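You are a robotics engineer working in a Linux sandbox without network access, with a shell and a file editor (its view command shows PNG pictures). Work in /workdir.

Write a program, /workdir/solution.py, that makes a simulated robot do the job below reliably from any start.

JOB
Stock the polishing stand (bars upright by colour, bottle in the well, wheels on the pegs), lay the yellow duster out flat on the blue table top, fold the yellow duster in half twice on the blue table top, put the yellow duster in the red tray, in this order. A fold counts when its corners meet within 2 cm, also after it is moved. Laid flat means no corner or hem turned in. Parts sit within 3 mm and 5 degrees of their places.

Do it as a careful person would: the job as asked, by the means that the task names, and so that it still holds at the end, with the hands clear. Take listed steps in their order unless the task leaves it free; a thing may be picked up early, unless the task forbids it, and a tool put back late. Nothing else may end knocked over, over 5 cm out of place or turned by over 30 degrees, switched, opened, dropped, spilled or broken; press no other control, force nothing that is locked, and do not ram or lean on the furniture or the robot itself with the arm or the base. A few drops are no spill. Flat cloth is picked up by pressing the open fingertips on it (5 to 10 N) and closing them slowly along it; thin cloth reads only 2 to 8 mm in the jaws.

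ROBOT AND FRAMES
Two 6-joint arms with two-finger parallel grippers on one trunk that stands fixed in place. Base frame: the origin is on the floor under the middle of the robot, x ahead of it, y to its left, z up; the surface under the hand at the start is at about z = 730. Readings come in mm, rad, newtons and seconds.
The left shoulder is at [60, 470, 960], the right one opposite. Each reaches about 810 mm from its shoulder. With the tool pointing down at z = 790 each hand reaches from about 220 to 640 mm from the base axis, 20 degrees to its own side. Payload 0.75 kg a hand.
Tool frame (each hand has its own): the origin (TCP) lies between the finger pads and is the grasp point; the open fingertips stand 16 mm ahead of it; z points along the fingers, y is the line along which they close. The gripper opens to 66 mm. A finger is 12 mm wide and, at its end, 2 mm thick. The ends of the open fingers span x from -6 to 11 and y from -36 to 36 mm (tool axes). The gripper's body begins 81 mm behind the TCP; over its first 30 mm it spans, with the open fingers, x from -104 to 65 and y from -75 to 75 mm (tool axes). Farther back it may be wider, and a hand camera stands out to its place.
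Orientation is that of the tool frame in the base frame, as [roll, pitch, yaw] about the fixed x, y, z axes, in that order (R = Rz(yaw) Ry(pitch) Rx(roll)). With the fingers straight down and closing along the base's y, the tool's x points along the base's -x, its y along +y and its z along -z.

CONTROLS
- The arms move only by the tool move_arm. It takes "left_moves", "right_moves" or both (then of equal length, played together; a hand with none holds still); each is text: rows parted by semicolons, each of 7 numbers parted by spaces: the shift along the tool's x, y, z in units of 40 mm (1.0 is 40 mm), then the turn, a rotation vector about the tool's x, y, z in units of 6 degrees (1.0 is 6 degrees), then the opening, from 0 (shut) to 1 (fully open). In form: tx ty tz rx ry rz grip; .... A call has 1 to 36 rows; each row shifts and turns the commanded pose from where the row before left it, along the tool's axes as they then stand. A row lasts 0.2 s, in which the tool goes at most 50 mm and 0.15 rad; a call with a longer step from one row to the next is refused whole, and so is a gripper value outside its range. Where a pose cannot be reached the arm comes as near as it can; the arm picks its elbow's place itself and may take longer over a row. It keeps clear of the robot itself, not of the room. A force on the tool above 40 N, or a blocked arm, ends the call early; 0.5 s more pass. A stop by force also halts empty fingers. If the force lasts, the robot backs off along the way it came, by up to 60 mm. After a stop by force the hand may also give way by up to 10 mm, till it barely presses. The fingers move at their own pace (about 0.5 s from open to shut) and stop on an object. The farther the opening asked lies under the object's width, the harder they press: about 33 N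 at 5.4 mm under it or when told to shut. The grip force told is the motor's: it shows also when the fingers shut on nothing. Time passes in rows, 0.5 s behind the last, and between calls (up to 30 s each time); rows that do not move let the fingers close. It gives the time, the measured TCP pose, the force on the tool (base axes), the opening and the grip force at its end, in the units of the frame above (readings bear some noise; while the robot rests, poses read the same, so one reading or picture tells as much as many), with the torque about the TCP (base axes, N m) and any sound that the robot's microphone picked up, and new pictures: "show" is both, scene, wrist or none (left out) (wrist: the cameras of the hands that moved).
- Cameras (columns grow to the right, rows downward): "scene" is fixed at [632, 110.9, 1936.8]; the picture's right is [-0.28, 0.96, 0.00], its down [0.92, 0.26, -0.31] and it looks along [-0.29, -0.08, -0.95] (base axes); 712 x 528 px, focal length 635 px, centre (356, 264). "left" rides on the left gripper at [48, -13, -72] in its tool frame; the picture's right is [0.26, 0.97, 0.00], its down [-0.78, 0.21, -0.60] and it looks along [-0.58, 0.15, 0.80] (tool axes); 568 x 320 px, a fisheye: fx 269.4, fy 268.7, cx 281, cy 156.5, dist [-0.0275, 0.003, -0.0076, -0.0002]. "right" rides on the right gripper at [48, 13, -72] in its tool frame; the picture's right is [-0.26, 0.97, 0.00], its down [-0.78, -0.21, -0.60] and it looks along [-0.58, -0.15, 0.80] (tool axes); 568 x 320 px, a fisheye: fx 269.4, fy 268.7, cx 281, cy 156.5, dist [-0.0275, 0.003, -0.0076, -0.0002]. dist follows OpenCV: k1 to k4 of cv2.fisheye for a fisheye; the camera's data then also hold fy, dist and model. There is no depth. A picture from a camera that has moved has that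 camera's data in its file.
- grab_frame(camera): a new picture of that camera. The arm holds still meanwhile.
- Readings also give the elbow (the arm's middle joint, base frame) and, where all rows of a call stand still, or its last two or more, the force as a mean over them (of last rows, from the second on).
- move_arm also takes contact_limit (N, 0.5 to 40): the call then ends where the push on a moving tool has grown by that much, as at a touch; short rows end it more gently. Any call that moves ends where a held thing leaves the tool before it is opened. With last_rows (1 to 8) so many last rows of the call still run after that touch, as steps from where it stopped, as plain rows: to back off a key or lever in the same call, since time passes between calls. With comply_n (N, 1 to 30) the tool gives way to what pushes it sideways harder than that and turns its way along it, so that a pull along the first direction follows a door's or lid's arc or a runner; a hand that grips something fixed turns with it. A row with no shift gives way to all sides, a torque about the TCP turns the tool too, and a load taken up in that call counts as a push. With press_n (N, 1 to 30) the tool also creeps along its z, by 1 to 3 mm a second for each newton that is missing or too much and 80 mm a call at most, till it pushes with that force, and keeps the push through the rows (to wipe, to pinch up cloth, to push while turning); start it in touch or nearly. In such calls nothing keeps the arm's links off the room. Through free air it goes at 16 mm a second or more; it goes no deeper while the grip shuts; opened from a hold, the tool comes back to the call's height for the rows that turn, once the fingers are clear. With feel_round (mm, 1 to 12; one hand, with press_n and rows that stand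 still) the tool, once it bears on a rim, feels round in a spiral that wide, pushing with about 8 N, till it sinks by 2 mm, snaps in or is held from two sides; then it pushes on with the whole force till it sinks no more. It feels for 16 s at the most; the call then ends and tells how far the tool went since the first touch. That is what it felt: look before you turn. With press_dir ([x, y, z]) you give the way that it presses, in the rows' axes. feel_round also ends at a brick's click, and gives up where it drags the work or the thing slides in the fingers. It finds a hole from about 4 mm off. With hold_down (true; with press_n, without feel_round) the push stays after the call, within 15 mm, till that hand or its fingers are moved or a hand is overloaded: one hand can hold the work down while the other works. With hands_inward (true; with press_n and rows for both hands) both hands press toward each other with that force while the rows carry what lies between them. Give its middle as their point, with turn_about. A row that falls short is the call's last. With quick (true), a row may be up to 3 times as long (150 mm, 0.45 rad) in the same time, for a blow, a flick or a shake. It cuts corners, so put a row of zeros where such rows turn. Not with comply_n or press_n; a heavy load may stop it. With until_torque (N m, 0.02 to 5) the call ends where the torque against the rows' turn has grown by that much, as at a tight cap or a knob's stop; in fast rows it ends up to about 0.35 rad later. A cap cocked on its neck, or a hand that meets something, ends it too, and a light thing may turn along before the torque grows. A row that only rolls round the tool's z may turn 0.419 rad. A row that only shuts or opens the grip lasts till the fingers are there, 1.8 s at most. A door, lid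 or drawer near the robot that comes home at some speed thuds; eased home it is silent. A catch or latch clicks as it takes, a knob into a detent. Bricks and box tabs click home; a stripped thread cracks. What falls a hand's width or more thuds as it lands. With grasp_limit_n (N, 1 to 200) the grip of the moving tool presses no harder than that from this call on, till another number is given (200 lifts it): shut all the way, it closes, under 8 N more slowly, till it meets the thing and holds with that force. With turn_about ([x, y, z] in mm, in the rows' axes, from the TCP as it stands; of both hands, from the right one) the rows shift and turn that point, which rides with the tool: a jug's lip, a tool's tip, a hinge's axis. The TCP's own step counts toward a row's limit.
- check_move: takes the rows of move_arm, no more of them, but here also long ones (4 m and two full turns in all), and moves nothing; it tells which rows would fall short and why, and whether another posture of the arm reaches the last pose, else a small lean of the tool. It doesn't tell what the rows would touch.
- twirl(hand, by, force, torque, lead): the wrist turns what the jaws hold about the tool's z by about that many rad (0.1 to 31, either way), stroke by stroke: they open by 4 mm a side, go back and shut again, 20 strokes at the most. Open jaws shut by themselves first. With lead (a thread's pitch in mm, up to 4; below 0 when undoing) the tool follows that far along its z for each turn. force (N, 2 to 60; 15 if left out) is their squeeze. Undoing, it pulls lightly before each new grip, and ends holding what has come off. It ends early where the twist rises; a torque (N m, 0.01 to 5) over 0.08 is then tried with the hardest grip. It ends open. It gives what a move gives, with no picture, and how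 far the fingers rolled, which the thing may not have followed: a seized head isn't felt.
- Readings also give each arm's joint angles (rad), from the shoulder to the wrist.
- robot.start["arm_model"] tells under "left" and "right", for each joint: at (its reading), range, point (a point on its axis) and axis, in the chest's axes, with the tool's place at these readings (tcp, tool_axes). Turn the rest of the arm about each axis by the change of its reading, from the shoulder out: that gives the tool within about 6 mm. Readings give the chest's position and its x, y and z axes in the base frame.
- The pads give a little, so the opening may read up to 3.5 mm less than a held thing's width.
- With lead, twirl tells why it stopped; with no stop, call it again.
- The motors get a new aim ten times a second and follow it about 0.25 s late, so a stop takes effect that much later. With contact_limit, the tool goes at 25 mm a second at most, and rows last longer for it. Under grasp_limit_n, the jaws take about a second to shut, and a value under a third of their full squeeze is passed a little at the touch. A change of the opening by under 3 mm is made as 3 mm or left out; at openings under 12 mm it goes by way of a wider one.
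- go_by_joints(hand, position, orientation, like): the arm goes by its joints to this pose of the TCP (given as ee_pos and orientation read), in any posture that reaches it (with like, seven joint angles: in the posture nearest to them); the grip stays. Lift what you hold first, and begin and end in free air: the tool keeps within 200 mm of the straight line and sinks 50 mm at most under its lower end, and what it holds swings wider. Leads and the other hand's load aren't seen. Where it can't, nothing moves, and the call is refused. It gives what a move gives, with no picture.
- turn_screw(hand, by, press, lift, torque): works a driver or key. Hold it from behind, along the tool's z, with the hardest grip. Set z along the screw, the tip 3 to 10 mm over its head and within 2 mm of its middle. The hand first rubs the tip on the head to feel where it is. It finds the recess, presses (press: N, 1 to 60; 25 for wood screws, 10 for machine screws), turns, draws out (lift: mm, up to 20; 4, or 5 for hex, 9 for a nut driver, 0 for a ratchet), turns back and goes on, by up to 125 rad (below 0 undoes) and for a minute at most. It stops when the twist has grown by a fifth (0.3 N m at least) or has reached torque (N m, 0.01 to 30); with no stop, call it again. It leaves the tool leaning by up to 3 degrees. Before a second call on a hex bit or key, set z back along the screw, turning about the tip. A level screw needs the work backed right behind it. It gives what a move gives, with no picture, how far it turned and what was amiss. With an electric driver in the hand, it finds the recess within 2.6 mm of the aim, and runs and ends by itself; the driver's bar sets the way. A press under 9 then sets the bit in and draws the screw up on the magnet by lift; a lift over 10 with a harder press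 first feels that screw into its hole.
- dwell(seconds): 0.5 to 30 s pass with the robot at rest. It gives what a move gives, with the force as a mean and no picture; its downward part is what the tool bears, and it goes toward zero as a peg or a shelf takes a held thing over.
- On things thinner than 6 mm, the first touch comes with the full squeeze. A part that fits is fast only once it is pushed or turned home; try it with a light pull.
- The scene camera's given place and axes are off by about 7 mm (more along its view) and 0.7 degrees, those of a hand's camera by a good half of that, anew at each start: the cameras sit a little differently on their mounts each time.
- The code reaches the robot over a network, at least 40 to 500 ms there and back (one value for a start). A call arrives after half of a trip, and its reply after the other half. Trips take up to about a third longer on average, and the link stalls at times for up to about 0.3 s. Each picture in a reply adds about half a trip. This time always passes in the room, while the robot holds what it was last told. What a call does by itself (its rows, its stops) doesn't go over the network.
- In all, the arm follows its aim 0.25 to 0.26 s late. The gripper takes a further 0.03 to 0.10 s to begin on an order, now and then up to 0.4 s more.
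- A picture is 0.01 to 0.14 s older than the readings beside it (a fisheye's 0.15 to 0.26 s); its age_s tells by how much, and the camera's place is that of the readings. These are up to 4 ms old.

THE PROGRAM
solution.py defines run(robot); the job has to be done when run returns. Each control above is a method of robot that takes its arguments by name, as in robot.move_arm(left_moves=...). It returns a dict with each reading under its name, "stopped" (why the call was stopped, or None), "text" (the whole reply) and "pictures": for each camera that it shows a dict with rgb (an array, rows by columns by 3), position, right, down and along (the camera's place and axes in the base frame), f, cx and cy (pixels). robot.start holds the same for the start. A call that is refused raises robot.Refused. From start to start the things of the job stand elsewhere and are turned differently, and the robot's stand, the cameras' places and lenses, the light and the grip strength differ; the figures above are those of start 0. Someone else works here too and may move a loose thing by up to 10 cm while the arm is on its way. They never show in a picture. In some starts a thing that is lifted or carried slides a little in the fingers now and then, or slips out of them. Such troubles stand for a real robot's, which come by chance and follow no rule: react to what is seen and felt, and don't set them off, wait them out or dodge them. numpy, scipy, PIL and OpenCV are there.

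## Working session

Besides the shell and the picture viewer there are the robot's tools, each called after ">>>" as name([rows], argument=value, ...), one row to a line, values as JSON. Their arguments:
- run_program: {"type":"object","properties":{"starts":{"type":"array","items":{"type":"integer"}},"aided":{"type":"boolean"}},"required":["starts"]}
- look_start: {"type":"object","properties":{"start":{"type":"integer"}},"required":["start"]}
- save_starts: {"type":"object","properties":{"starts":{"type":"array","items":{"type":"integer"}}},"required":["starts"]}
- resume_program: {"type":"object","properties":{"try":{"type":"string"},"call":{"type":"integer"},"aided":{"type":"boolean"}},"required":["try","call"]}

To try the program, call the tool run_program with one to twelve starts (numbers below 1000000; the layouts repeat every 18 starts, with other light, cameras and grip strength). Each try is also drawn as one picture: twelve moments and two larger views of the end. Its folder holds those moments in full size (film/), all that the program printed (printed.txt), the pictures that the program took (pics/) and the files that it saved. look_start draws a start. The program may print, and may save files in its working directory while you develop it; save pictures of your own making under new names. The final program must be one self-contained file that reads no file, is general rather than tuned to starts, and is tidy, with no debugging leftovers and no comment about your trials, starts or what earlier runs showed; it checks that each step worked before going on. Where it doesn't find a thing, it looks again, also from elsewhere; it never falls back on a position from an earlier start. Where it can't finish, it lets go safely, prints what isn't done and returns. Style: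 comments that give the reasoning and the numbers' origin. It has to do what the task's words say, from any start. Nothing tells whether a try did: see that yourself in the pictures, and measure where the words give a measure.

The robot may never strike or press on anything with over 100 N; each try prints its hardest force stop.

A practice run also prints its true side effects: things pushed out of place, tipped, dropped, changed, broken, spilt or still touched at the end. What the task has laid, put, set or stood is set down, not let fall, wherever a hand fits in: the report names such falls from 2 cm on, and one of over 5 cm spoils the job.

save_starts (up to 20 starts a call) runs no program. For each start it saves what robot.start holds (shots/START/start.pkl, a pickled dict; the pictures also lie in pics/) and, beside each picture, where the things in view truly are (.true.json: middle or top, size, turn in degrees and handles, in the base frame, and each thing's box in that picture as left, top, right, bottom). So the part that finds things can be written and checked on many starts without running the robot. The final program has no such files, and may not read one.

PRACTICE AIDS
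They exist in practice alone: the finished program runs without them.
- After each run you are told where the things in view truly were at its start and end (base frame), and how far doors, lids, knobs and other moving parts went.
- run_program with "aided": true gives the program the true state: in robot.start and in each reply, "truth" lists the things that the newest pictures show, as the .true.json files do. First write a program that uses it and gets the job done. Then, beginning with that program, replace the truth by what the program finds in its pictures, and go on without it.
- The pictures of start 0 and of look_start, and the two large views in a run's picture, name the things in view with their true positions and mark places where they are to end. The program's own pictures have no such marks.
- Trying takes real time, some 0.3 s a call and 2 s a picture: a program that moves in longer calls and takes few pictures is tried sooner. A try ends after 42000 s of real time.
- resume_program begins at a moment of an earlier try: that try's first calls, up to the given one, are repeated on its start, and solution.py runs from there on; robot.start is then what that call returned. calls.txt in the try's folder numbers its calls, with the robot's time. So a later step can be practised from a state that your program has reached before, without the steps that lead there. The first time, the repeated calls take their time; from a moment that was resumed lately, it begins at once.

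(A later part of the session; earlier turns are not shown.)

```bash
cd /workdir && wc -l src/*.py && cat src/80_fold.py
```

```text
   103 src/00_head.py
   234 src/10_arm.py
   219 src/20_vision.py
   313 src/30_world.py
   218 src/40_parts.py
    78 src/45_room.py
   365 src/50_stock.py
   214 src/55_cloth.py
   266 src/60_hands.py
   327 src/70_duster.py
   172 src/80_fold.py
    35 src/90_job.py
  2544 total
# ---------------------------------------------------------------- folding, and the tray
#
# A pinch on the table gets only the top layer. So the doubled duster is laid with its left end on the tray's rim,
# where a finger can get under it, and the second fold leaves a bulge that serves the same purpose.

HALF = SIDE / 2
SPINE_SPAN = 46.0                       # a pinch this wide bends the duster sharply where the first fold is to be
IN_JAWS = 13.0                          # so much of that fold's bend stands in the jaws
# How far before their end, and how high, the fingertips go as they lay the doubled duster. The hems touch down on a
# shallow ramp, so that the table sweeps curled corners open. Then comes the arc that keeps a dragging chain just taut.
DOUBLE_LAY = [(155, HALF + 14), (155, HALF - 7), (94, 110), (61, 81), (28, 48), (3, 23), (0, 20)]
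OVERHANG = 24.0                         # enough for a grip; more would sag into the tray
RAMP_LOSS = 2.0                         # what the ramp up to the rim takes of the length, less the hems' roundness
SCOOP = 19.0                            # a finger that goes deeper under the packet pushes its layers along
GAPE = 40.0


def gliding(arm, stations, speed):
    """A path from where a hand stands through stations. Each has a point for the fingertips and, in degrees,
    the heading, the lean, and how far the fingers trail behind as the hand goes to its left."""
    heading, pitch, back = Rotation.from_matrix(arm.pose.R @ DOWN).as_euler("ZXY", degrees=True)
    rows = paced([(*tips(arm), heading, -back, -pitch), *((*point, *angles) for point, *angles in stations)], speed)
    return [tips_at(row[:3], *row[3:] * (DEG, DEG, -DEG)) for row in rows[1:]]


def levelled(pose, point):
    """A hand that leans as at this pose, but with its jaws level and its fingertips at a point."""
    heading, _, back = Rotation.from_matrix(pose.R @ DOWN).as_euler("ZXY")
    return tips_at(point, heading, -back)


def gaping(shut, width, way=UP):
    """The pose at which only the finger on the side `way` has moved to open the jaws to a width."""
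    return shut.moved(width / 2 * shut.R[:, 1] * np.sign(shut.R[:, 1] @ way))


K = dict(side=69, over=-2, dR=-2, low=20, spy=False)  # dbg


class Folder(Spreader):

    def rim_before(self, point):
        """The nearest point of the outer edge of the tray's rim along the lane."""
        return self.tray((self.tray.inv()(at(point, 0))[0], -TRAY_HALF, 0))[:2]

    def fold_first(self, cloth):
        """Lift the duster by its middle line, so that the halves hang down evenly and no corner is bent in the jaws.
        Then draw it onto the table toward the robot, with the hems trailing."""
        _, ahead, _ = cloth.frame()
        corners = cloth.quad()
        right, left = (corners[np.argsort(side * corners @ left_of(ahead))[:2]].mean(0) for side in (1, -1))
        across = unit(left - right)
        centre, width = cloth.chord((left + right) / 2, across, 24)
        pair = self.best_pair(*(self.pinch_options(arm, centre + (side * (width / 2 - 13) + 2) * across, across, (0,), SPINE_SPAN)
                                for arm, side in zip(self.arms, (1, -1))))
        if not pair:
            self.slide(cloth, -angle_of(ahead), self.bed - (5, 8))
            raise Lost
        # The slack that the duster lay with is drawn out, so that the fold runs straight between the hands.
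        apart = self.pinch_both(*pair[1:], SPINE_SPAN, together=True) + np.clip(0.7 * (SIDE - width), 0, 6)
        goals = {arm: arm.pose.raised(TABLE_Z + 32 - tips(arm)[2]) for arm in self.arms}
        for _ in range(2):              # the aims have crept under the table top, so the first call falls short
            self.bear({arm: line(arm.pose, goal, 10) for arm, goal in goals.items()})
        x = max(PLATFORM_X + 140, self.tray.p[0] - TRAY_HALF + 5)
        end, here = np.array([x, self.rim_before((x + 60, 0))[1] + OVERHANG + RAMP_LOSS - HALF]), (tips(self.left) + tips(self.right)) / 2
        points = [at(here, 70), at(here, HALF + 26), *(at(end + step * X, height + TRAY_RIM / 2) for step, height in DOUBLE_LAY)]
        self.carry_both(points[:4], apart, 15, slope=TRAY_RIM / apart)
        if K["spy"]: peek(self, "hung")  # dbg
        self.carry_both(points[4:], apart, 22, slope=TRAY_RIM / apart)
        # The rear fingers stay while the jaws open, and then stroke down what stood in them.
        widths = (13.0, 32.0, 50.0)
        self.play({arm: [arm.pose.moved((-width / 2, 0, 0)) for width in widths] for arm in self.arms}, dict.fromkeys(self.arms, widths))
        self.play({arm: through([arm.pose, *(levelled(arm.pose, at(tips(arm)[:2] - 28 * X, floor + height)) for height in (12, 70))], 10)
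                   for arm, floor in zip(self.arms, (TRAY_RIM, 0))})

    def strip_ends(self, cloth):
        """The point at which the strip's middle line crosses the rim, and its right end. Both are taken from the
        open edge, on which the corners lie."""
        middle, ahead, _ = cloth.frame()
        left = left_of(ahead)
        on_rim = middle + (self.rim_before(middle) - middle) @ left * left
        crossing = cloth_in(cloth.view, TRAY_RIM + 4).edge(on_rim, ahead, 8) - K["side"] * ahead
        return crossing, cloth.edge(cloth.edge(middle - (HALF - 26) * left, ahead, 15) - K["side"] * ahead, -left, 40)

    def overhang(self, cloth):
        return SIDE - RAMP_LOSS - norm(np.subtract(*self.strip_ends(cloth)))

    def fold_second(self, cloth):
        """Take both layers flat between the fingers where they overhang the rim, and lay that end on the other."""
        arm, (crossing, right) = self.left, self.strip_ends(cloth)
        ahead = cloth.frame()[1]
        left, heading = left_of(ahead), angle_of(ahead)

        def hand(inside, height, width):
            return gaping(tips_at(at(crossing + inside * left, height), heading, 0, -45 * DEG), max(width, 6))

        note("overhang", self.overhang(cloth), "skew", (crossing - right) @ ahead)
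        self.fly(arm, hand(45, 80, GAPE), opening=GAPE)
        self.go(arm, hand(45, 12, GAPE), hand(14, 9, GAPE), speed=12)
        widths = closing(GAPE, 7)
        self.play({arm: [hand(11, np.interp(width, (13, GAPE), (TRAY_RIM + 3, 9)), width) for width in widths]}, {arm: widths})
        self.check_hold(arm)
        # The end may sag, so the length of the duster tells better than the picture how deep the grip is.
        held = tips(arm)[:2]
        depth, skew = SIDE - RAMP_LOSS - (held - right) @ left, (crossing - right) @ ahead
        hinge = right + (held - crossing) @ ahead * ahead + HALF * left
        radius, goal = HALF - depth + K["dR"], at(hinge - (HALF - depth + K["over"]) * left, K["low"])
        # The fingers turn with the end as far as the arm's reach allows, lest they crease it.
        last = max(pitch for pitch in range(-30, 41, 2) if pitch == -30 or arm.room(tips_at(goal - (0, 25, 0), heading, 0, pitch * DEG)) > 0.02)
        note("grip", arm.width, "depth", depth, "last", last)
        stations = [(at(hinge + radius * np.cos(angle * DEG) * left + skew * max(0.0, 1 - angle / 70) * ahead,
                        radius * np.sin(angle * DEG) + LAYER * (1 + angle / 90)), heading / DEG, 0, np.interp(angle, (40, 90, 130), (45, 0, -last)))
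                    for angle in (25, 45, 70, 90, 115, 140, 160)]
        self.bear({arm: gliding(arm, stations + [(goal, heading / DEG, 0, -last)], 14)})
        note("laid", arm.width, tips(arm) - goal)
        if K["spy"]: peek(self, "down")  # dbg
        # The finger under the end is drawn out, and the other one strokes the end down.
        out, low = np.r_[-left, 0], tips(arm)[2]
        opened = [gaping(arm.pose, width, -out) for width in (13, 20)]
        self.play({arm: opened}, {arm: (13, 20)})
        self.go(arm, opened[-1].moved(24 * out + (TABLE_Z + 15 - low) * UP), opened[-1].moved(28 * out + 50 * UP), speed=10)

    def into_tray(self, cloth):
        """Take the packet by its second fold, which bulges so that a slanting finger slides under it, and draw it
        over the rim into the tray. Hung up, its layers would shift on each other."""
        arm, (middle, ahead, size) = self.left, cloth.frame()
        out, widths = np.r_[left_of(ahead), 0], closing(GAPE, 7)
        # Any lower, the fingertip would stick on the table.
        shut = tips_at(at(middle, 4.5) + (size[1] / 2 - SCOOP) * out, angle_of(ahead), -8 * DEG, -38 * DEG)
        before = gaping(shut, GAPE).moved((SCOOP + 10) * out)
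        note("scoop", arm.room(before), arm.room(shut), self.obstacles().clearance(before(hand_points(40))), self.obstacles().clearance(shut(hand_points(6))))
        self.fly(arm, before.raised(60), opening=GAPE)
        self.go(arm, before.raised(4), speed=15)
        self.settle({arm: before})
        self.go(arm, gaping(shut, GAPE), speed=6)
        self.play({arm: [gaping(shut, max(width, 6)) for width in widths]}, {arm: widths})
        note("held", arm.width)
        self.check_hold(arm)
        way, heading = self.tray.R[:2, 1], self.tray.yaw / DEG
        end = self.tray.p[:2] + (HALF / 2 - SCOOP + 10) * way
        stations = [(at(tips(arm)[:2] + 12 * way, 40), angle_of(ahead) / DEG, -8, 38)]
        stations += [(at(end - step * way, height), heading, -8, trail)
                     for step, height, trail in ((170, 70, 30), (70, 70, 28), (15, 36, 28), (0, 15, 25))]
        self.bear({arm: gliding(arm, stations, 14)})
        self.let_go(arm)

    def in_tray(self, cloth):
        return np.abs(self.tray.inv()(np.c_[cloth.outline, np.zeros(len(cloth.outline))])[:, :2]).max() < TRAY_HALF

    def fold_and_stow(self, cloth):
        """Take the flat duster through both folds and into the tray. False if it has to be spread anew."""
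        # Each step with the height at which the outline then lies, and the test that it has to pass.
        steps = [(self.fold_first, 2 * LAYER, lambda cloth: cloth.folded(SIDE) and abs(self.overhang(cloth) - OVERHANG - 4) < 16),
                 (self.fold_second, 3 * LAYER, lambda cloth: cloth.folded(HALF)),
                 (self.into_tray, 3 * LAYER + TRAY_FLOOR, lambda cloth: cloth.folded(HALF) and self.in_tray(cloth))]
        as_before = lambda cloth: cloth.flat(BLUNT + 4)
        for step, height, worked in steps:
            for _ in range(4):
                try:
                    step(cloth)
                except Lost:
                    note("LOST", step.__name__, [l.split(", in ")[1] for l in traceback.format_exc().split("\n") if ", in " in l][1:])
                    pass
                self.release()
                cloth = self.duster(height)
                report(self, step.__name__, cloth, worked(cloth))  # dbg
                if worked(cloth) or not as_before(cloth):
                    break
            if not worked(cloth):
                return False
            as_before = worked
        return True
```

```bash
cd /workdir && cat src/70_duster.py
```

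```text
# ---------------------------------------------------------------- spreading the duster
#
# The duster keeps a crease wherever it is bent back sharply. So a corner that may be turned in is never
# pinched, and the piece in the jaws, which can't turn over, always goes in front when the duster is laid.

X, Y = np.eye(2)
# A hem is pinched with one finger on the bare table, so that no strip is left over that could turn under.
HEM_DEPTH, HEM_END = SPAN / 2 - 3.5, 15.0
HANG = SIDE - 14                        # of the duster below two such pinches
TRAIL = SIDE * 2 ** 0.5 - 28            # and below one such pinch
LAYER = 2.5                             # the duster's thickness
LONG_GRIP = 185.0                       # hands farther apart than this lean little, and hold most of a hem
OPEN_SHARE = 0.72                       # a duster that covers more of its area can't be lying double
TOE = 15 * DEG                          # bows the hanging duster so that its lower corners point away from the robot


class Spreader(Pincher):
    true_hem = X                        # the direction from the hem that the last lay left free, into the duster
    moves_left = 90                     # it takes about ten to spread it, but luck varies widely

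    @property
    def lane(self):
        """From where to where along y the table is free between stand and tray."""
        return self.stand(box_points(*STAND_BOX))[:, 1].max(), self.tray(TRAY)[:, 1].min()

    @property
    def bed(self):
        """The middle of the duster's place: in that lane, as near as platform and table allow."""
        near = max(PLATFORM_X + 84, self.table.p[0] - TABLE_HALF[0] + 20)
        # The right arm runs out of reach when the table stands far to the left, so keep to the stand's side.
        return np.array([near + SIDE / 2, min(self.lane[0] + SIDE / 2 + 34, np.mean(self.lane))])

    @property
    def farthest(self):
        """How far ahead the fingertips may go, for the rails on the wall."""
        return self.table.p[0] + TABLE_HALF[0] - 46

    def duster(self, height=2.0):
        """The duster's outline in a new picture from above."""
        for _ in range(3):
            view = self.look()
            cloth = cloth_in(view, height)
            if cloth:
                self.find_tray(view)
                return cloth
        raise Lost

    def within_reach(self, middle, apart, toe=0.0):
        """Whether both hands, side by side, can hold the duster so far apart about this point."""
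        columns, body = self.obstacles(), hand_points(8)
        return all(any(arm.room(pose) > 0.08 and columns.clearance(pose(body)) > 10 and pose(HAND_BODY)[:, 2].min() > TABLE_Z + 15
                       for pose in reaching(arm, middle + side * apart / 2 * np.r_[Y, 0], -side * np.pi / 2,
                                            least_lean(apart), self.rolls[arm.name] - side * toe))
                   for arm, side in zip(self.arms, (1, -1)))

    def hem_grip(self, cloth, hem, exact, deeper=0.0, away=False):
        """Both hands' poses as far apart on a hem as they can get, or None. With the hands side by side the
        hem faces the robot, or else `away` from it. An `exact` grip has both corners with the ridges along the hem."""
        stations = [HEM_END, hem.length - HEM_END]
        if not exact:
            stations += [station for trim in (20, 45, 70) for station in (HEM_END + trim, hem.length - HEM_END - trim)
                         if hem.length - trim > LONG_GRIP + 2 * HEM_END]
        options, grips = {}, []
        for arm, station in itertools.product(self.arms, stations):
            at_corner = station < 30 or hem.whole and station > hem.length - 30
            spot = cloth.nearest(hem.start + station * hem.way) + (HEM_DEPTH + deeper) * hem.inward
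            turns = (-10, 0, 10) if exact else (-10, 0, 10, 80, 90, 100) if at_corner else (-20, -10, 0, 10, 20, 70, 90, 110)
            options[arm, station] = self.pinch_options(arm, spot, hem.way, turns, SPAN)
        for left, right in itertools.permutations(stations, 2):
            if (abs(left - right) > min(LONG_GRIP, hem.length - 2 * HEM_END - 1)
                    and (cross(hem.inward, hem.way) * (left - right) < 0) == away):
                pair = self.best_pair(options[self.left, left], options[self.right, right])
                if pair:
                    grips.append((pair[0] - abs(left - right) / 20, *pair[1:]))
        return min(grips, key=lambda grip: grip[0])[1:] if grips else None

    def take_hem(self, hem, grip):
        """Pinch a hem. Returns how far apart to hold the hands, the y for their middle that keeps the duster
        in its lane, and how long it hangs."""
        note("HEM", hem.start, hem.end, hem.chance, hem.doubt)
        apart = self.pinch_both(*grip) - 5
        spare = max(0.0, SIDE - 2 * HEM_END - apart)        # of the held hem, beyond the second hand
        corner_right = norm(tips(self.right)[:2] - hem.start) < hem.length / 2
        self.true_hem = X if spare > 0.8 * SIDE or hem.whole else Y if corner_right else -Y
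        return apart, self.bed[1] - spare * (0.45 if corner_right else 0.0), np.hypot(HANG, 0.7 * spare)

    def fling(self, points, apart, toe=0.0):
        """Lift what both hands hold to the first of the points, take it through the others and let go."""
        here, start = (tips(self.left) + tips(self.right))[:2] / 2, points[0]
        via = at((2 * here + start[:2]) / 3, 0.5 * (start[2] - TABLE_Z))
        self.carry_both([via, start - 45 * UP, start], apart, toe=toe, fling=points[1:])
        self.let_go(*self.arms)

    def lay_back(self, hem, grip):
        """Take the duster by a hem that faces the robot, and lay it on its place from the far edge to the near one."""
        apart, y, length = self.take_hem(hem, grip)
        end, toe = np.array([self.bed[0] - SIDE / 2 + 30, y]), TOE * (apart > LONG_GRIP)
        run = min(265.0, self.farthest - 70 - end[0])
        while run > 200 and not self.within_reach(at(end + run * X, length + 40), apart, toe):
            run -= 5
        note("run", run, apart)
        self.fling(flinging(end, X, run - 230, run, length), apart, toe)

    def lay_forward(self, hem, grip, away):
        """Take the duster by a hem and lay it so that the opposite hem lies before the robot.

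        If the held hem faces the robot, this turns the duster over, and that hem is laid back on top of it.
        """
        apart, y, length = self.take_hem(hem, grip)
        end = np.array([self.bed[0] + SIDE / 2, y])
        start = max(0.0, end[0] - self.farthest + 30)
        while start < 80 and not self.within_reach(at(end - start * X, length + 40), apart):
            start += 5
        points = flinging(end, -X, start, 205, length)
        limit = end[0] - (0 if away else 95)
        while len(points) > 5 and not (points[-1][0] <= limit and self.within_reach(points[-1], apart)
                                       and self.within_reach(at(points[-1], 14), apart) | (not away)):
            points.pop()
        x, height = points[-1][0], points[-1][2] - TABLE_Z
        rest = [(x, 14)] if away else [(x, 0.7 * height), (x - 20, 0.4 * height), (x - 55, 26), (x - 80, 13)]
        note("run", start, apart, x, height)
        if height > 14:
            points += list(paced([points[-1], *(at((x, y), height) for x, height in rest)], 24))[1:]
        self.true_hem = X
        self.fling(points, apart)

    def facing(self, cloth, hem):
        """The turn, and the place for the duster's middle, that bring a hem before both hands; or None."""
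        angle = -angle_of(hem.inward)
        outline, ends = ((points - cloth.middle) @ rot_z(angle)[:2, :2].T for points in (cloth.outline, np.array([hem.start, hem.end])))
        near = self.bed[0] - SIDE / 2 + 8 if hem.length > LONG_GRIP else PLATFORM_X + 135     # close hands lean apart
        goal = np.array([min(near - ends[0, 0], self.farthest + 10 - outline[:, 0].max()), self.lane[0] + 28 - outline[:, 1].min()])
        reach = norm(goal + ends - self.right.shoulder[:2]).min()
        fits = goal[1] + outline[:, 1].max() < self.lane[1] + 10 and reach < 665 and abs(angle) < 75 * DEG    # more crumples it
        return (angle, goal) if fits and (abs(angle) > 10 * DEG or norm(goal - cloth.middle) > 12) else None

    def slide(self, cloth, angle, goal):
        """Press both open fingertips on the duster's middle, and turn and shift it on the table."""
        arm, parts = self.left, eased(max(abs(angle) / 0.09, norm(goal - cloth.middle) / 8))
        heading = bearing(arm, (goal + cloth.middle) / 2) - angle / 2
        for lean in np.array([0, 9, -9, 18, -18, 27, 36]) * DEG:
            path = [tips_at(at(cloth.middle + part ** 2 * (goal - cloth.middle), 0), heading + part * angle, lean)
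                    for part in [0, *parts]]
            if min(arm.room(pose) for pose in [hovering(path[0], 75), *path]) > 0.02:
                break
        note("SLIDE", angle / DEG, cloth.middle, goal, lean / DEG)
        self.touch(arm, path[0], FULL_OPEN, 4)
        self.stroke(arm, [pose.raised(arm.pose.p[2] - path[0].p[2]) for pose in path[1:]], FULL_OPEN, 4)
        self.go(arm, hovering(arm.pose, FLIGHT), speed=15)
        self.true_hem = X

    def trail(self, cloth, deeper, repeats):
        """Hang the duster from one of its tips, which untangles it, and lay it out from there."""
        # It folds most easily along its threads, and those run with the hems.
        places = [(-corner.inward, [(corner.point + (HEM_END + deeper) * leg + (HEM_DEPTH + deeper) * unit(other - other @ leg * leg), leg)
                                    if corner.angle > 70 * DEG else (corner.inside(28 + deeper), leg)
                                    for leg, other in itertools.permutations(corner.legs)])
                  for corner in sorted(cloth.corners(), key=lambda corner: -corner.chance)]
        skip = max(0, repeats - 1) % 3          # taken by the same tip again, it falls the same way
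        places = places[skip:] + places[:skip]
        for arm, (out, spots) in itertools.product(self.arms, places + [(X, [(cloth.middle, X), (cloth.middle, Y)])]):
            options = [option for spot, way in spots for option in self.pinch_options(arm, spot, way, (-10, 0, 10), SPAN + deeper)]
            if options:
                break
        # The tip is to go in front, and the wrist has to be able to turn it there.
        turn = self.trail_course() - angle_of(out)
        pose = min(options, key=lambda option: option[0] + abs(wrap(heading_of(option[1]) + turn + 45 * DEG)), default=(0, None))[1]
        self.pinch(arm, pose, SPAN + deeper)
        if arm is self.left:
            self.lay_trail(-45 * DEG + np.clip(wrap(heading_of(pose) + turn + 45 * DEG), -0.8, 0.8))
        else:                           # only fetch it
            self.carry(arm, [tips(arm) + 380 * UP, at(self.bed - (60, 60), 380)])

    def trail_course(self):
        return max(42 * DEG, np.arccos(min(1.0, (self.farthest - 75 - PLATFORM_X - 130) / TRAIL)))

    def lay_trail(self, heading):
        """Lay what the left hand holds from the near right to the far left. What hangs lowest is always one of
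        the duster's own corners, and that comes to lie before both hands."""
        arm, way = self.left, rot_z(self.trail_course())[:2, 0]
        end = np.array([PLATFORM_X + 130, self.bed[1] - 145]) + TRAIL * way
        start, *points = flinging(end, -way, TRAIL - 240, TRAIL - 10, TRAIL + 15)
        self.carry(arm, [at(tips(arm), max(200, tips(arm)[2] - TABLE_Z)), start - 40 * UP, start], heading, fling=points)
        self.let_go(arm)
        self.true_hem = X

    def pinning(self, point, level, way, width, step):
        """The pose with one fingertip at a point and the other `width` away along `way`, lower by `step`.
        Without that step the hand has the axes `level`."""
        R = rot(np.arctan(step / max(width, 25)) * np.cross(UP, np.r_[way, 0])) @ level
        return Pose(point - R @ PINCH + R[:, 1] * np.sign(R[:2, 1] @ way) * width / 2, R)

    def unroll(self, spot, way, lead, thickness, turns=(0, -15, 15)):
        """Set the shut jaws down `lead` mm before a spot and slide them there. Then one fingertip pins the duster,
        and the other, a layer higher, strokes on along `way`."""
        options = [(*option, arm) for arm in self.arms
                   for option in self.pinch_options(arm, spot + 33 * way, left_of(way), turns, FULL_OPEN)]
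        for _, level, arm in sorted(options, key=lambda option: option[0]):
            along = unit(level.R[:2, 1]) * np.sign(level.R[:2, 1] @ way)
            pin = spot + 25 * (way - along)
            first, last = (self.pinning(at(point, thickness), level.R, along, 0, -LAYER) for point in (pin - lead * along, pin))
            if min(arm.room(first), arm.room(hovering(first, 75))) > 0.02:
                self.park(self.other(arm))
                self.fly(arm, hovering(first, 75), opening=0)
                self.go(arm, first.raised(4), last.raised(4), speed=10)
                self.press(arm, 4, 4 + thickness)
                pin, widths = tips(arm), np.linspace(13, FULL_OPEN, 11)
                self.stroke(arm, [self.pinning(pin, level.R, along, width, -LAYER) for width in widths], widths, 4)
                note("unroll", arm.name, pin - (0, 0, 730), tips(arm) - pin)
                self.go(arm, hovering(arm.pose, FLIGHT), speed=15)
                return
        note("unroll out of reach")

    def iron(self, cloth, corners):
        """Open corners that are turned onto the duster."""
        middle = cloth.quad().mean(0)
        for corner in corners:
            out, short = unit(corner - middle), norm(cloth.nearest(corner) - corner)
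            note("IRON", corner, short)
            # The corner's tip lies twice as far in as its fold.
            self.unroll(corner - (2 * short + 15) * out, out, 0, LAYER, range(-45, 46, 15))

    def put_down(self, arm):
        """Lay what one hand holds on the duster's place, clear of stand and tray, and let go."""
        end = self.bed - (SIDE / 2 - 30, 95)
        try:
            if holding(arm) and tips(arm)[2] > TABLE_Z + 60:
                if arm is self.left:
                    return self.lay_trail(None)
                self.carry(arm, [at(end + step * X, height) for step, height in ((190, 300), (120, 220), (20, 60), (0, 12))],
                           heading_of(arm.pose))
        except Lost:
            pass
        self.let_go(arm)

    def release(self):
        """Put down whatever the hands hold, and take them out of the picture. The left has more reach and goes last."""
        if holding(self.left) and self.right.width < 16:
            self.let_go(self.right)
            self.park(self.right)
        for arm in sorted(self.arms, key=holding):
            if arm.width < 16:
                self.put_down(arm)
            self.park(arm)

    def likely_hems(self, cloth, last, sheet):
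        """The hems worth pinching after the lay `last`, the most promising first."""
        opened = cloth.area > OPEN_SHARE * SIDE ** 2
        # Where that lay should have left a true hem, it may look less like one.
        trust = {"O": 0.6, "F": 0.6, "W": 0.2}.get(last, 0.0)
        # If the duster has come out short, the hem that was held is the one that lies turned in.
        suspect = opened and last in ("W", "L") and not (sheet and cloth.frame()[2][0] > SIDE - 8)

        def merit(hem):
            place = -1 if suspect and hem.inward[0] > 0.7 else hem.inward @ (self.true_hem * (not suspect, 1))
            return 2 * place + 4 * hem.chance + 3 * hem.whole + min(hem.length, SIDE - 10) / 12 - max(hem.doubt, 2.5)

        # On an open duster any long hem is a better bet than to begin anew.
        hems = [hem for hem in (cloth.sides() if sheet else cloth.hems()) if opened and hem.length > LONG_GRIP
                or hem.chance + trust * (hem.inward @ self.true_hem > 0.5) > 0.58]
        return sorted(hems, key=merit, reverse=True)

    def next_move(self, cloth, done):
        """A letter for the move that the duster needs next, and that move. `done` has the letters so far:
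        Trail, Walk along a part of a hem, Lay by a whole hem, Forward, Over, Iron, Rotate, and ! where one failed."""
        failures, share = done[-6:].count("!"), cloth.area / SIDE ** 2
        lays = "".join(letter for letter in done.split("T")[-1] if letter in "WLFO")
        opened, turned, deeper = share > OPEN_SHARE, lays.endswith(("O", "F")), 3.0 * (failures % 3)
        anew = "T", lambda: self.trail(cloth, 2 * deeper, done[len(done.rstrip("T!")):].count("T"))
        # A duster that lies double passes for a smaller one, and a lay by its corners only clamps the layers.
        doubled = lays.endswith("LL") and not opened
        if not (done or opened) or doubled or len(lays) + failures >= (14 if opened or turned else 7 if share > 0.6 else 4):
            return anew
        sheet = share > 0.85 and cloth.square()
        if (sheet or turned) and not done.endswith("I"):
            corners = [corner for corner, short in zip(cloth.quad(), cloth.shortfalls())
                       if BLUNT <= short < 45 and (sheet or corner[0] < cloth.middle[0])]
            if corners:
                return "I", lambda: self.iron(cloth, corners)
        # A corner that ironing hasn't opened is turned under. If a fling doesn't free it, it has to come on top.
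        since = done.replace("O", "T").split("T")[-1]
        over = sheet and since.count("LI") + since.count("WI") > 1
        hems = self.likely_hems(cloth, lays[-1:], sheet)
        for hem in hems:
            for away, exact in itertools.product((False, True), (True, False) if hem.whole else (False,)):
                if away and not (hem.whole or opened and hem.length > LONG_GRIP + 2 * HEM_END):
                    continue
                grip = self.hem_grip(cloth, hem, exact, deeper, away)
                if grip and (away or over):
                    return "F" if away else "O", lambda: self.lay_forward(hem, grip, away)
                if grip:
                    return "L" if hem.whole else "W", lambda: self.lay_back(hem, grip)
                if hem.whole and not exact and hem.inward[0] > 0.8 and not done.endswith("R") and self.facing(cloth, hem):
                    return "R", lambda: self.slide(cloth, *self.facing(cloth, hem))
        for hem in hems if "R" not in done[-2:] else ():
            if self.facing(cloth, hem):
                return "R", lambda: self.slide(cloth, *self.facing(cloth, hem))
        return anew

    def spread(self):
        """Lay the duster out flat. Returns its outline.

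        Trailed, it shows a corner with a stretch of its hems. Held there and at a point of one hem, it hangs
        with that corner's other hem free, and so that shows whole when it is laid. By that it is laid out.
        """
        done = ""
        while self.moves_left > 0:
            self.moves_left -= 1
            try:
                cloth = self.duster()
                cloth_truth(self, "SPREAD?")
                note("RECT", cloth.frame()[2], cloth.shortfalls(), cloth.area ** .5, [(round(float(k.doubt), 1), round(float(k.chance), 1)) for k in cloth.corners() if k.doubt < 4.5], [(round(h.length), h.whole) for h in cloth.hems()])
                self.done = done  # dbg
                checkpoint(self)
                # A corner that has been ironed open stands up a little, and so looks shorter.
                if cloth.flat(BLUNT + 4 * done.endswith("I")):
                    note("FLAT")
                    return cloth
                letter, move = self.next_move(cloth, done)
                done += letter
                note("DOING", done)
                move()
            except Lost:
                done += "!"
                note("LOST", done, [l.split(", in ")[1] for l in traceback.format_exc().split("\n") if ", in " in l][1:])
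            self.release()
        raise Failed("the duster could not be laid out flat")
```

```bash
cd /workdir && cat src/55_cloth.py src/90_job.py
```

```text
# ---------------------------------------------------------------- seeing the duster

SIDE = 292.0                            # of the square duster, measured in pictures of it lying flat
STEP = 2.0
BLUNT = 10.0                            # a corner that stays so far inside the square is turned in
SHORTEST_HEM = 85.0                     # on less there is no room for both hands


def cross(a, b):
    return a[..., 0] * b[..., 1] - a[..., 1] * b[..., 0]


def meeting(first, second):
    """Where two lines, a point and a direction each, cross."""
    (a, u), (b, v) = first, second
    return a + u * cross(b - a, v) / (cross(u, v) + 1e-9)


class Corner:
    """A point of the outline with the directions of the two borders that leave it."""

    def __init__(self, point, legs, bow, view):
        self.point, self.legs = point, legs
        self.inward = unit(legs[0] + legs[1])
        self.angle = np.arccos(np.clip(legs[0] @ legs[1], -1, 1))
        # How unlike the duster's own corner it is, whose hems run straight and at a right angle: 1 to 2 for those.
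        self.doubt = abs(self.angle - np.pi / 2) / (10 * DEG) + bow / 2
        # Folds make corners too, but mostly blunt ones, and their bulges are unevenly lit.
        grid = np.array([(a, b, 1) for a in range(5, 50, 3) for b in range(5, 50, 3) if a + b < 62], float)
        shade = np.log(view.colours(view.project(grid @ [[*legs[0], 0], [*legs[1], 0], at(point, 2)]), 0.5)[:, :2].mean(1) + 4)
        uneven = np.std(shade - grid @ np.linalg.lstsq(grid, shade, rcond=None)[0])
        self.chance = 1 / (1 + np.exp(max(0.0, self.angle - np.pi / 2) / (10 * DEG)) * (uneven / 0.06) ** 1.6)

    @property
    def clean(self):
        return self.doubt < 3.3

    def inside(self, depth):
        return self.point + depth * self.inward


class Hem:
    """A straight stretch of the outline from a corner on; a whole one ends at the next corner."""

    def __init__(self, start, end, side, whole, chance=1.0, doubt=0.0):
        self.start, self.end, self.whole, self.chance, self.doubt = start, end, whole, chance, doubt
        self.way, self.length = unit(end - start), norm(end - start)
        self.inward = side * left_of(self.way)


class Cloth:
    """The duster's outline on the table, counterclockwise, with a point every STEP mm."""

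    def __init__(self, view, blob, height):
        self.view = view
        contours = cv2.findContours(blob.astype(np.uint8), cv2.RETR_EXTERNAL, cv2.CHAIN_APPROX_NONE)[0]
        pixels = gaussian_filter1d(max(contours, key=len)[:, 0].astype(float), 1.0, axis=0, mode="wrap")
        pixels = self.on_edge(pixels)
        points = view.lift(pixels, height)[:, :2]
        if cross(points, np.roll(points, -1, 0)).sum() < 0:
            points = points[::-1]
        along = np.r_[0, np.cumsum(norm(points - np.roll(points, -1, 0)))]
        self.outline = np.array([np.interp(np.arange(0, along[-1], STEP), along[:-1], axis) for axis in points.T]).T
        self.area = cross(points, np.roll(points, -1, 0)).sum() / 2
        self.middle = view.lift(mask_pixels(blob).mean(0), height)[:2]
        pixels = view.project(np.c_[self.outline, np.full(len(self.outline), TABLE_Z + height)])
        columns, rows = np.rint(pixels).astype(int).T
        self.free = view.shows(pixels) & grown(view.clear, -3)[rows.clip(0, blob.shape[0] - 1),
                                                               columns.clip(0, blob.shape[1] - 1)]

    def on_edge(self, pixels):
        """Move border pixels to where the colour is half way from yellow to its surroundings."""
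        along = unit(np.roll(pixels, -2, 0) - np.roll(pixels, 2, 0))
        normals, offsets = np.c_[-along[:, 1], along[:, 0]], np.arange(-3, 3.1, 0.5)
        yellow = self.view.colours(pixels[:, None] + offsets[:, None] * normals[:, None]) @ (1.0, 0.3, -1.0)
        change = np.diff(yellow, axis=1) ** 2
        shift = change @ (offsets[1:] - 0.25) / (change.sum(1) + 1e-6)
        return pixels + gaussian_filter1d(shift, 1.0, mode="wrap")[:, None] * normals

    def corners(self):
        """The outline's convex bends, sharpest first."""
        points, span = self.outline, int(30 / STEP)
        back, ahead = unit(np.roll(points, span, 0) - points), unit(np.roll(points, -span, 0) - points)
        angles = np.arctan2(cross(ahead, back), np.sum(ahead * back, 1)) % (2 * np.pi)
        found = []
        for k in np.argsort(angles):
            around = np.arange(k - span, k + span + 1) % len(points)
            if angles[k] > 140 * DEG or angles[around].min() < angles[k] or not self.free[around[5:-5]].all():
                continue
            lines, bow = [], 0.0
            for side in (1, -1):
                leg = (k + side * np.arange(int(8 / STEP), int(60 / STEP))) % len(points)
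                leg = points[leg[self.free[leg]]] if self.free[leg].sum() > 8 else points[leg]
                axes = np.linalg.svd(leg - leg.mean(0))[2]
                lines.append((leg.mean(0), axes[0] * np.sign(axes[0] @ (leg.mean(0) - points[k]))))
                bow = max(bow, np.abs((leg - leg.mean(0)) @ axes[1]).max())
            meet = meeting(*lines)
            blunt = norm(meet - points[k])
            found.append(Corner(meet if blunt < 8 else points[k], (lines[0][1], lines[1][1]), max(bow, blunt / 3), self.view))
        return found

    def hems(self):
        """The straight stretches of the outline that begin at a corner."""
        corners, found = [corner for corner in self.corners() if corner.doubt < 4.5], []
        for corner, side in itertools.product(corners, (1, -1)):
            first = np.argmin(norm(self.outline - corner.point))
            indices = (first + side * np.arange(int((SIDE + 24) / STEP))) % len(self.outline)
            run = self.outline[indices] - corner.point
            for k in range(len(run) - 1, int(SHORTEST_HEM / STEP), -1):
                way, length = unit(run[k]), norm(run[k])
                if (np.abs(cross(run[:k], way)).max() < 4 + length / 30 and way @ corner.legs[side < 0] > np.cos(20 * DEG)
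                        and length > SHORTEST_HEM and self.free[indices[:k]].mean() > 0.8):
                    partners = [other for other in corners if norm(other.point - corner.point - run[k]) < 28
                                and norm(other.point - corner.point) > SIDE - 30]
                    if not partners or partners[0].chance < corner.chance:
                        found.append(Hem(corner.point, corner.point + run[k], side, False, corner.chance, corner.doubt))
                    if partners and side > 0:
                        # A fold across the duster has two square corners as well, so a whole hem is less sure.
                        other = partners[0]
                        chance = np.sort([corner.chance, other.chance]) @ (0.3, 0.7) - 0.15
                        found.append(Hem(corner.point, other.point, side, True, chance, max(corner.doubt, other.doubt)))
                    break
        return found

    def rectangle(self):
        """Corners of the rectangle along whose sides most of the outline runs, counterclockwise."""
        points = self.outline[self.free]
        (x, y), size, angle = cv2.minAreaRect(points.astype(np.float32))

        def misses(v):
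            local = np.abs((points - v[:2]) @ rot_z(v[2])[:2, :2])
            return (local - v[3:]).max(1)

        v = least_squares(misses, [x, y, angle * DEG, size[0] / 2, size[1] / 2], loss="cauchy",
                          f_scale=2.0, x_scale=[1, 1, 0.01, 1, 1]).x
        return v[:2] + (v[3:] * [(1, 1), (-1, 1), (-1, -1), (1, -1)]) @ rot_z(v[2])[:2, :2].T

    def frame(self):
        """That rectangle's middle, the direction of its sides that point away from the robot, and its depth and width."""
        corners = self.rectangle()
        sides = np.roll(corners, -1, 0) - corners
        k = np.argmax(unit(sides)[:, 0])
        return corners.mean(0), unit(sides[k]), norm(sides[[k, k - 1]])

    def chord(self, point, way, half_width=12.0):
        """The middle and the length of the cloth's extent along `way` through a point."""
        offsets = self.outline - point
        along = offsets[np.abs(cross(offsets, way)) < half_width] @ way
        if not along.min(initial=0) < 0 < along.max(initial=0):
            raise Lost
        back, front = np.median(along[along < 0]), np.median(along[along > 0])
        return point + (back + front) / 2 * way, front - back

    def edge(self, point, way, half_width):
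        """Where that extent ends."""
        middle, length = self.chord(point, way, half_width)
        return middle + length / 2 * way

    def nearest(self, point):
        return self.outline[np.argmin(norm(self.outline - point))]

    def square(self):
        """Whether the whole square shows, its corners perhaps turned in."""
        return np.abs(sides_of(self.rectangle()) - SIDE).max() < 22

    def quad(self):
        """Where the hems would meet if they ran straight on at each corner of that rectangle."""
        corners, meets = self.rectangle(), []
        for k, corner in enumerate(corners):
            lines = []
            for other in corners[[k - 1, k - 3]]:
                way, offsets = unit(other - corner), self.outline - corner
                along, aside = offsets @ way, cross(way, offsets)
                near = (np.abs(aside) < 25) & (along > 30) & (along < 150)
                fit = least_squares(lambda v: v[0] + v[1] * along[near] / 100 - aside[near], [0, 0], loss="cauchy").x if near.any() else (0, 0)
                lines.append((corner + fit[0] * left_of(way), way + fit[1] / 100 * left_of(way)))
            meets.append(meeting(*lines))
        return np.array(meets)

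    def shortfalls(self):
        """How far the outline stays from each of those points."""
        return np.array([norm(self.outline - corner).min() for corner in self.quad()])

    def sides(self):
        """The hems of that square, less what is turned in at their ends."""
        corners, trims = self.quad(), [1.4 * short * (short > BLUNT) for short in self.shortfalls().clip(0, 35)]
        ways = unit(corners - np.roll(corners, 1, 0))
        return [Hem(corners[k - 1] + trims[k - 1] * ways[k], corners[k] - trims[k] * ways[k], 1, True,
                    1 - 0.6 * (trims[k - 1] > 0) - 0.6 * (trims[k] > 0)) for k in range(4)]

    def flat(self, blunt):
        return (self.area > 0.96 * SIDE ** 2 and np.abs(sides_of(self.rectangle()) - SIDE).max() < 14
                and self.shortfalls().max() < blunt)

    def folded(self, length):
        """Whether the outline is a neat rectangle, half the duster's side by `length`. A fold's bend takes up to 5 mm,
        and layers that miss each other by 2 cm add 1 cm or more."""
        size = np.sort(self.frame()[2])
        excess = size - (SIDE / 2, length)
        return -11 < excess.min() and excess.max() < 10 and self.area > 0.93 * size.prod() and self.shortfalls().max() < 18


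def sides_of(corners):
    return norm(corners - np.roll(corners, -1, 0))


def cloth_in(view, height=2.0):
    """The duster as a picture shows it, taken to lie so high over the table; None if it doesn't show."""
    # The arms are known only roughly by their poses. Better, all that is neither duster nor table hides something.
    known, view.clear = view.clear, np.ones_like(view.clear)
    yellow, (u, v) = view.painted("yellow"), (view.chroma - view.reference).transpose(2, 0, 1)
    view.clear = known | grown(grown(yellow | (v - u > -0.2) & (view.light > 22), 2), -2)
    found = blobs(grown(grown(yellow, 2), -2), 300)
    return Cloth(view, found[0], height) if found else None
# ---------------------------------------------------------------- the job

def see_to_stand(world):
    """Stock the stand. Returns what isn't done."""
    try:
        world.stock()
    except Failed as reason:
        world.park()
        return [str(reason)]
    return []


def see_to_duster(world):
    """Spread, fold and stow the duster, anew if a fold comes out untidy. Returns what isn't done."""
    try:
        while not world.fold_and_stow(world.spread()):
            pass
    except (Failed, Lost):
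        return ["the duster is not folded twice and in the tray"]
    return []


def run(robot):
    world = Folder(robot)
    try:
        world.calibrate()
        if not any(world.find_tray(world.look()) for _ in range(3)):
            raise Failed("the tray was not found")
        see_to_stand(world)
        # The duster has been swung about beside the stand, so that is checked once more in the end.
        undone = see_to_duster(world) + see_to_stand(world)
    except (Failed, robot.Refused) as reason:
        undone = ["the job: %s" % reason]
    for words in undone:
        print("Not done:", words)
```

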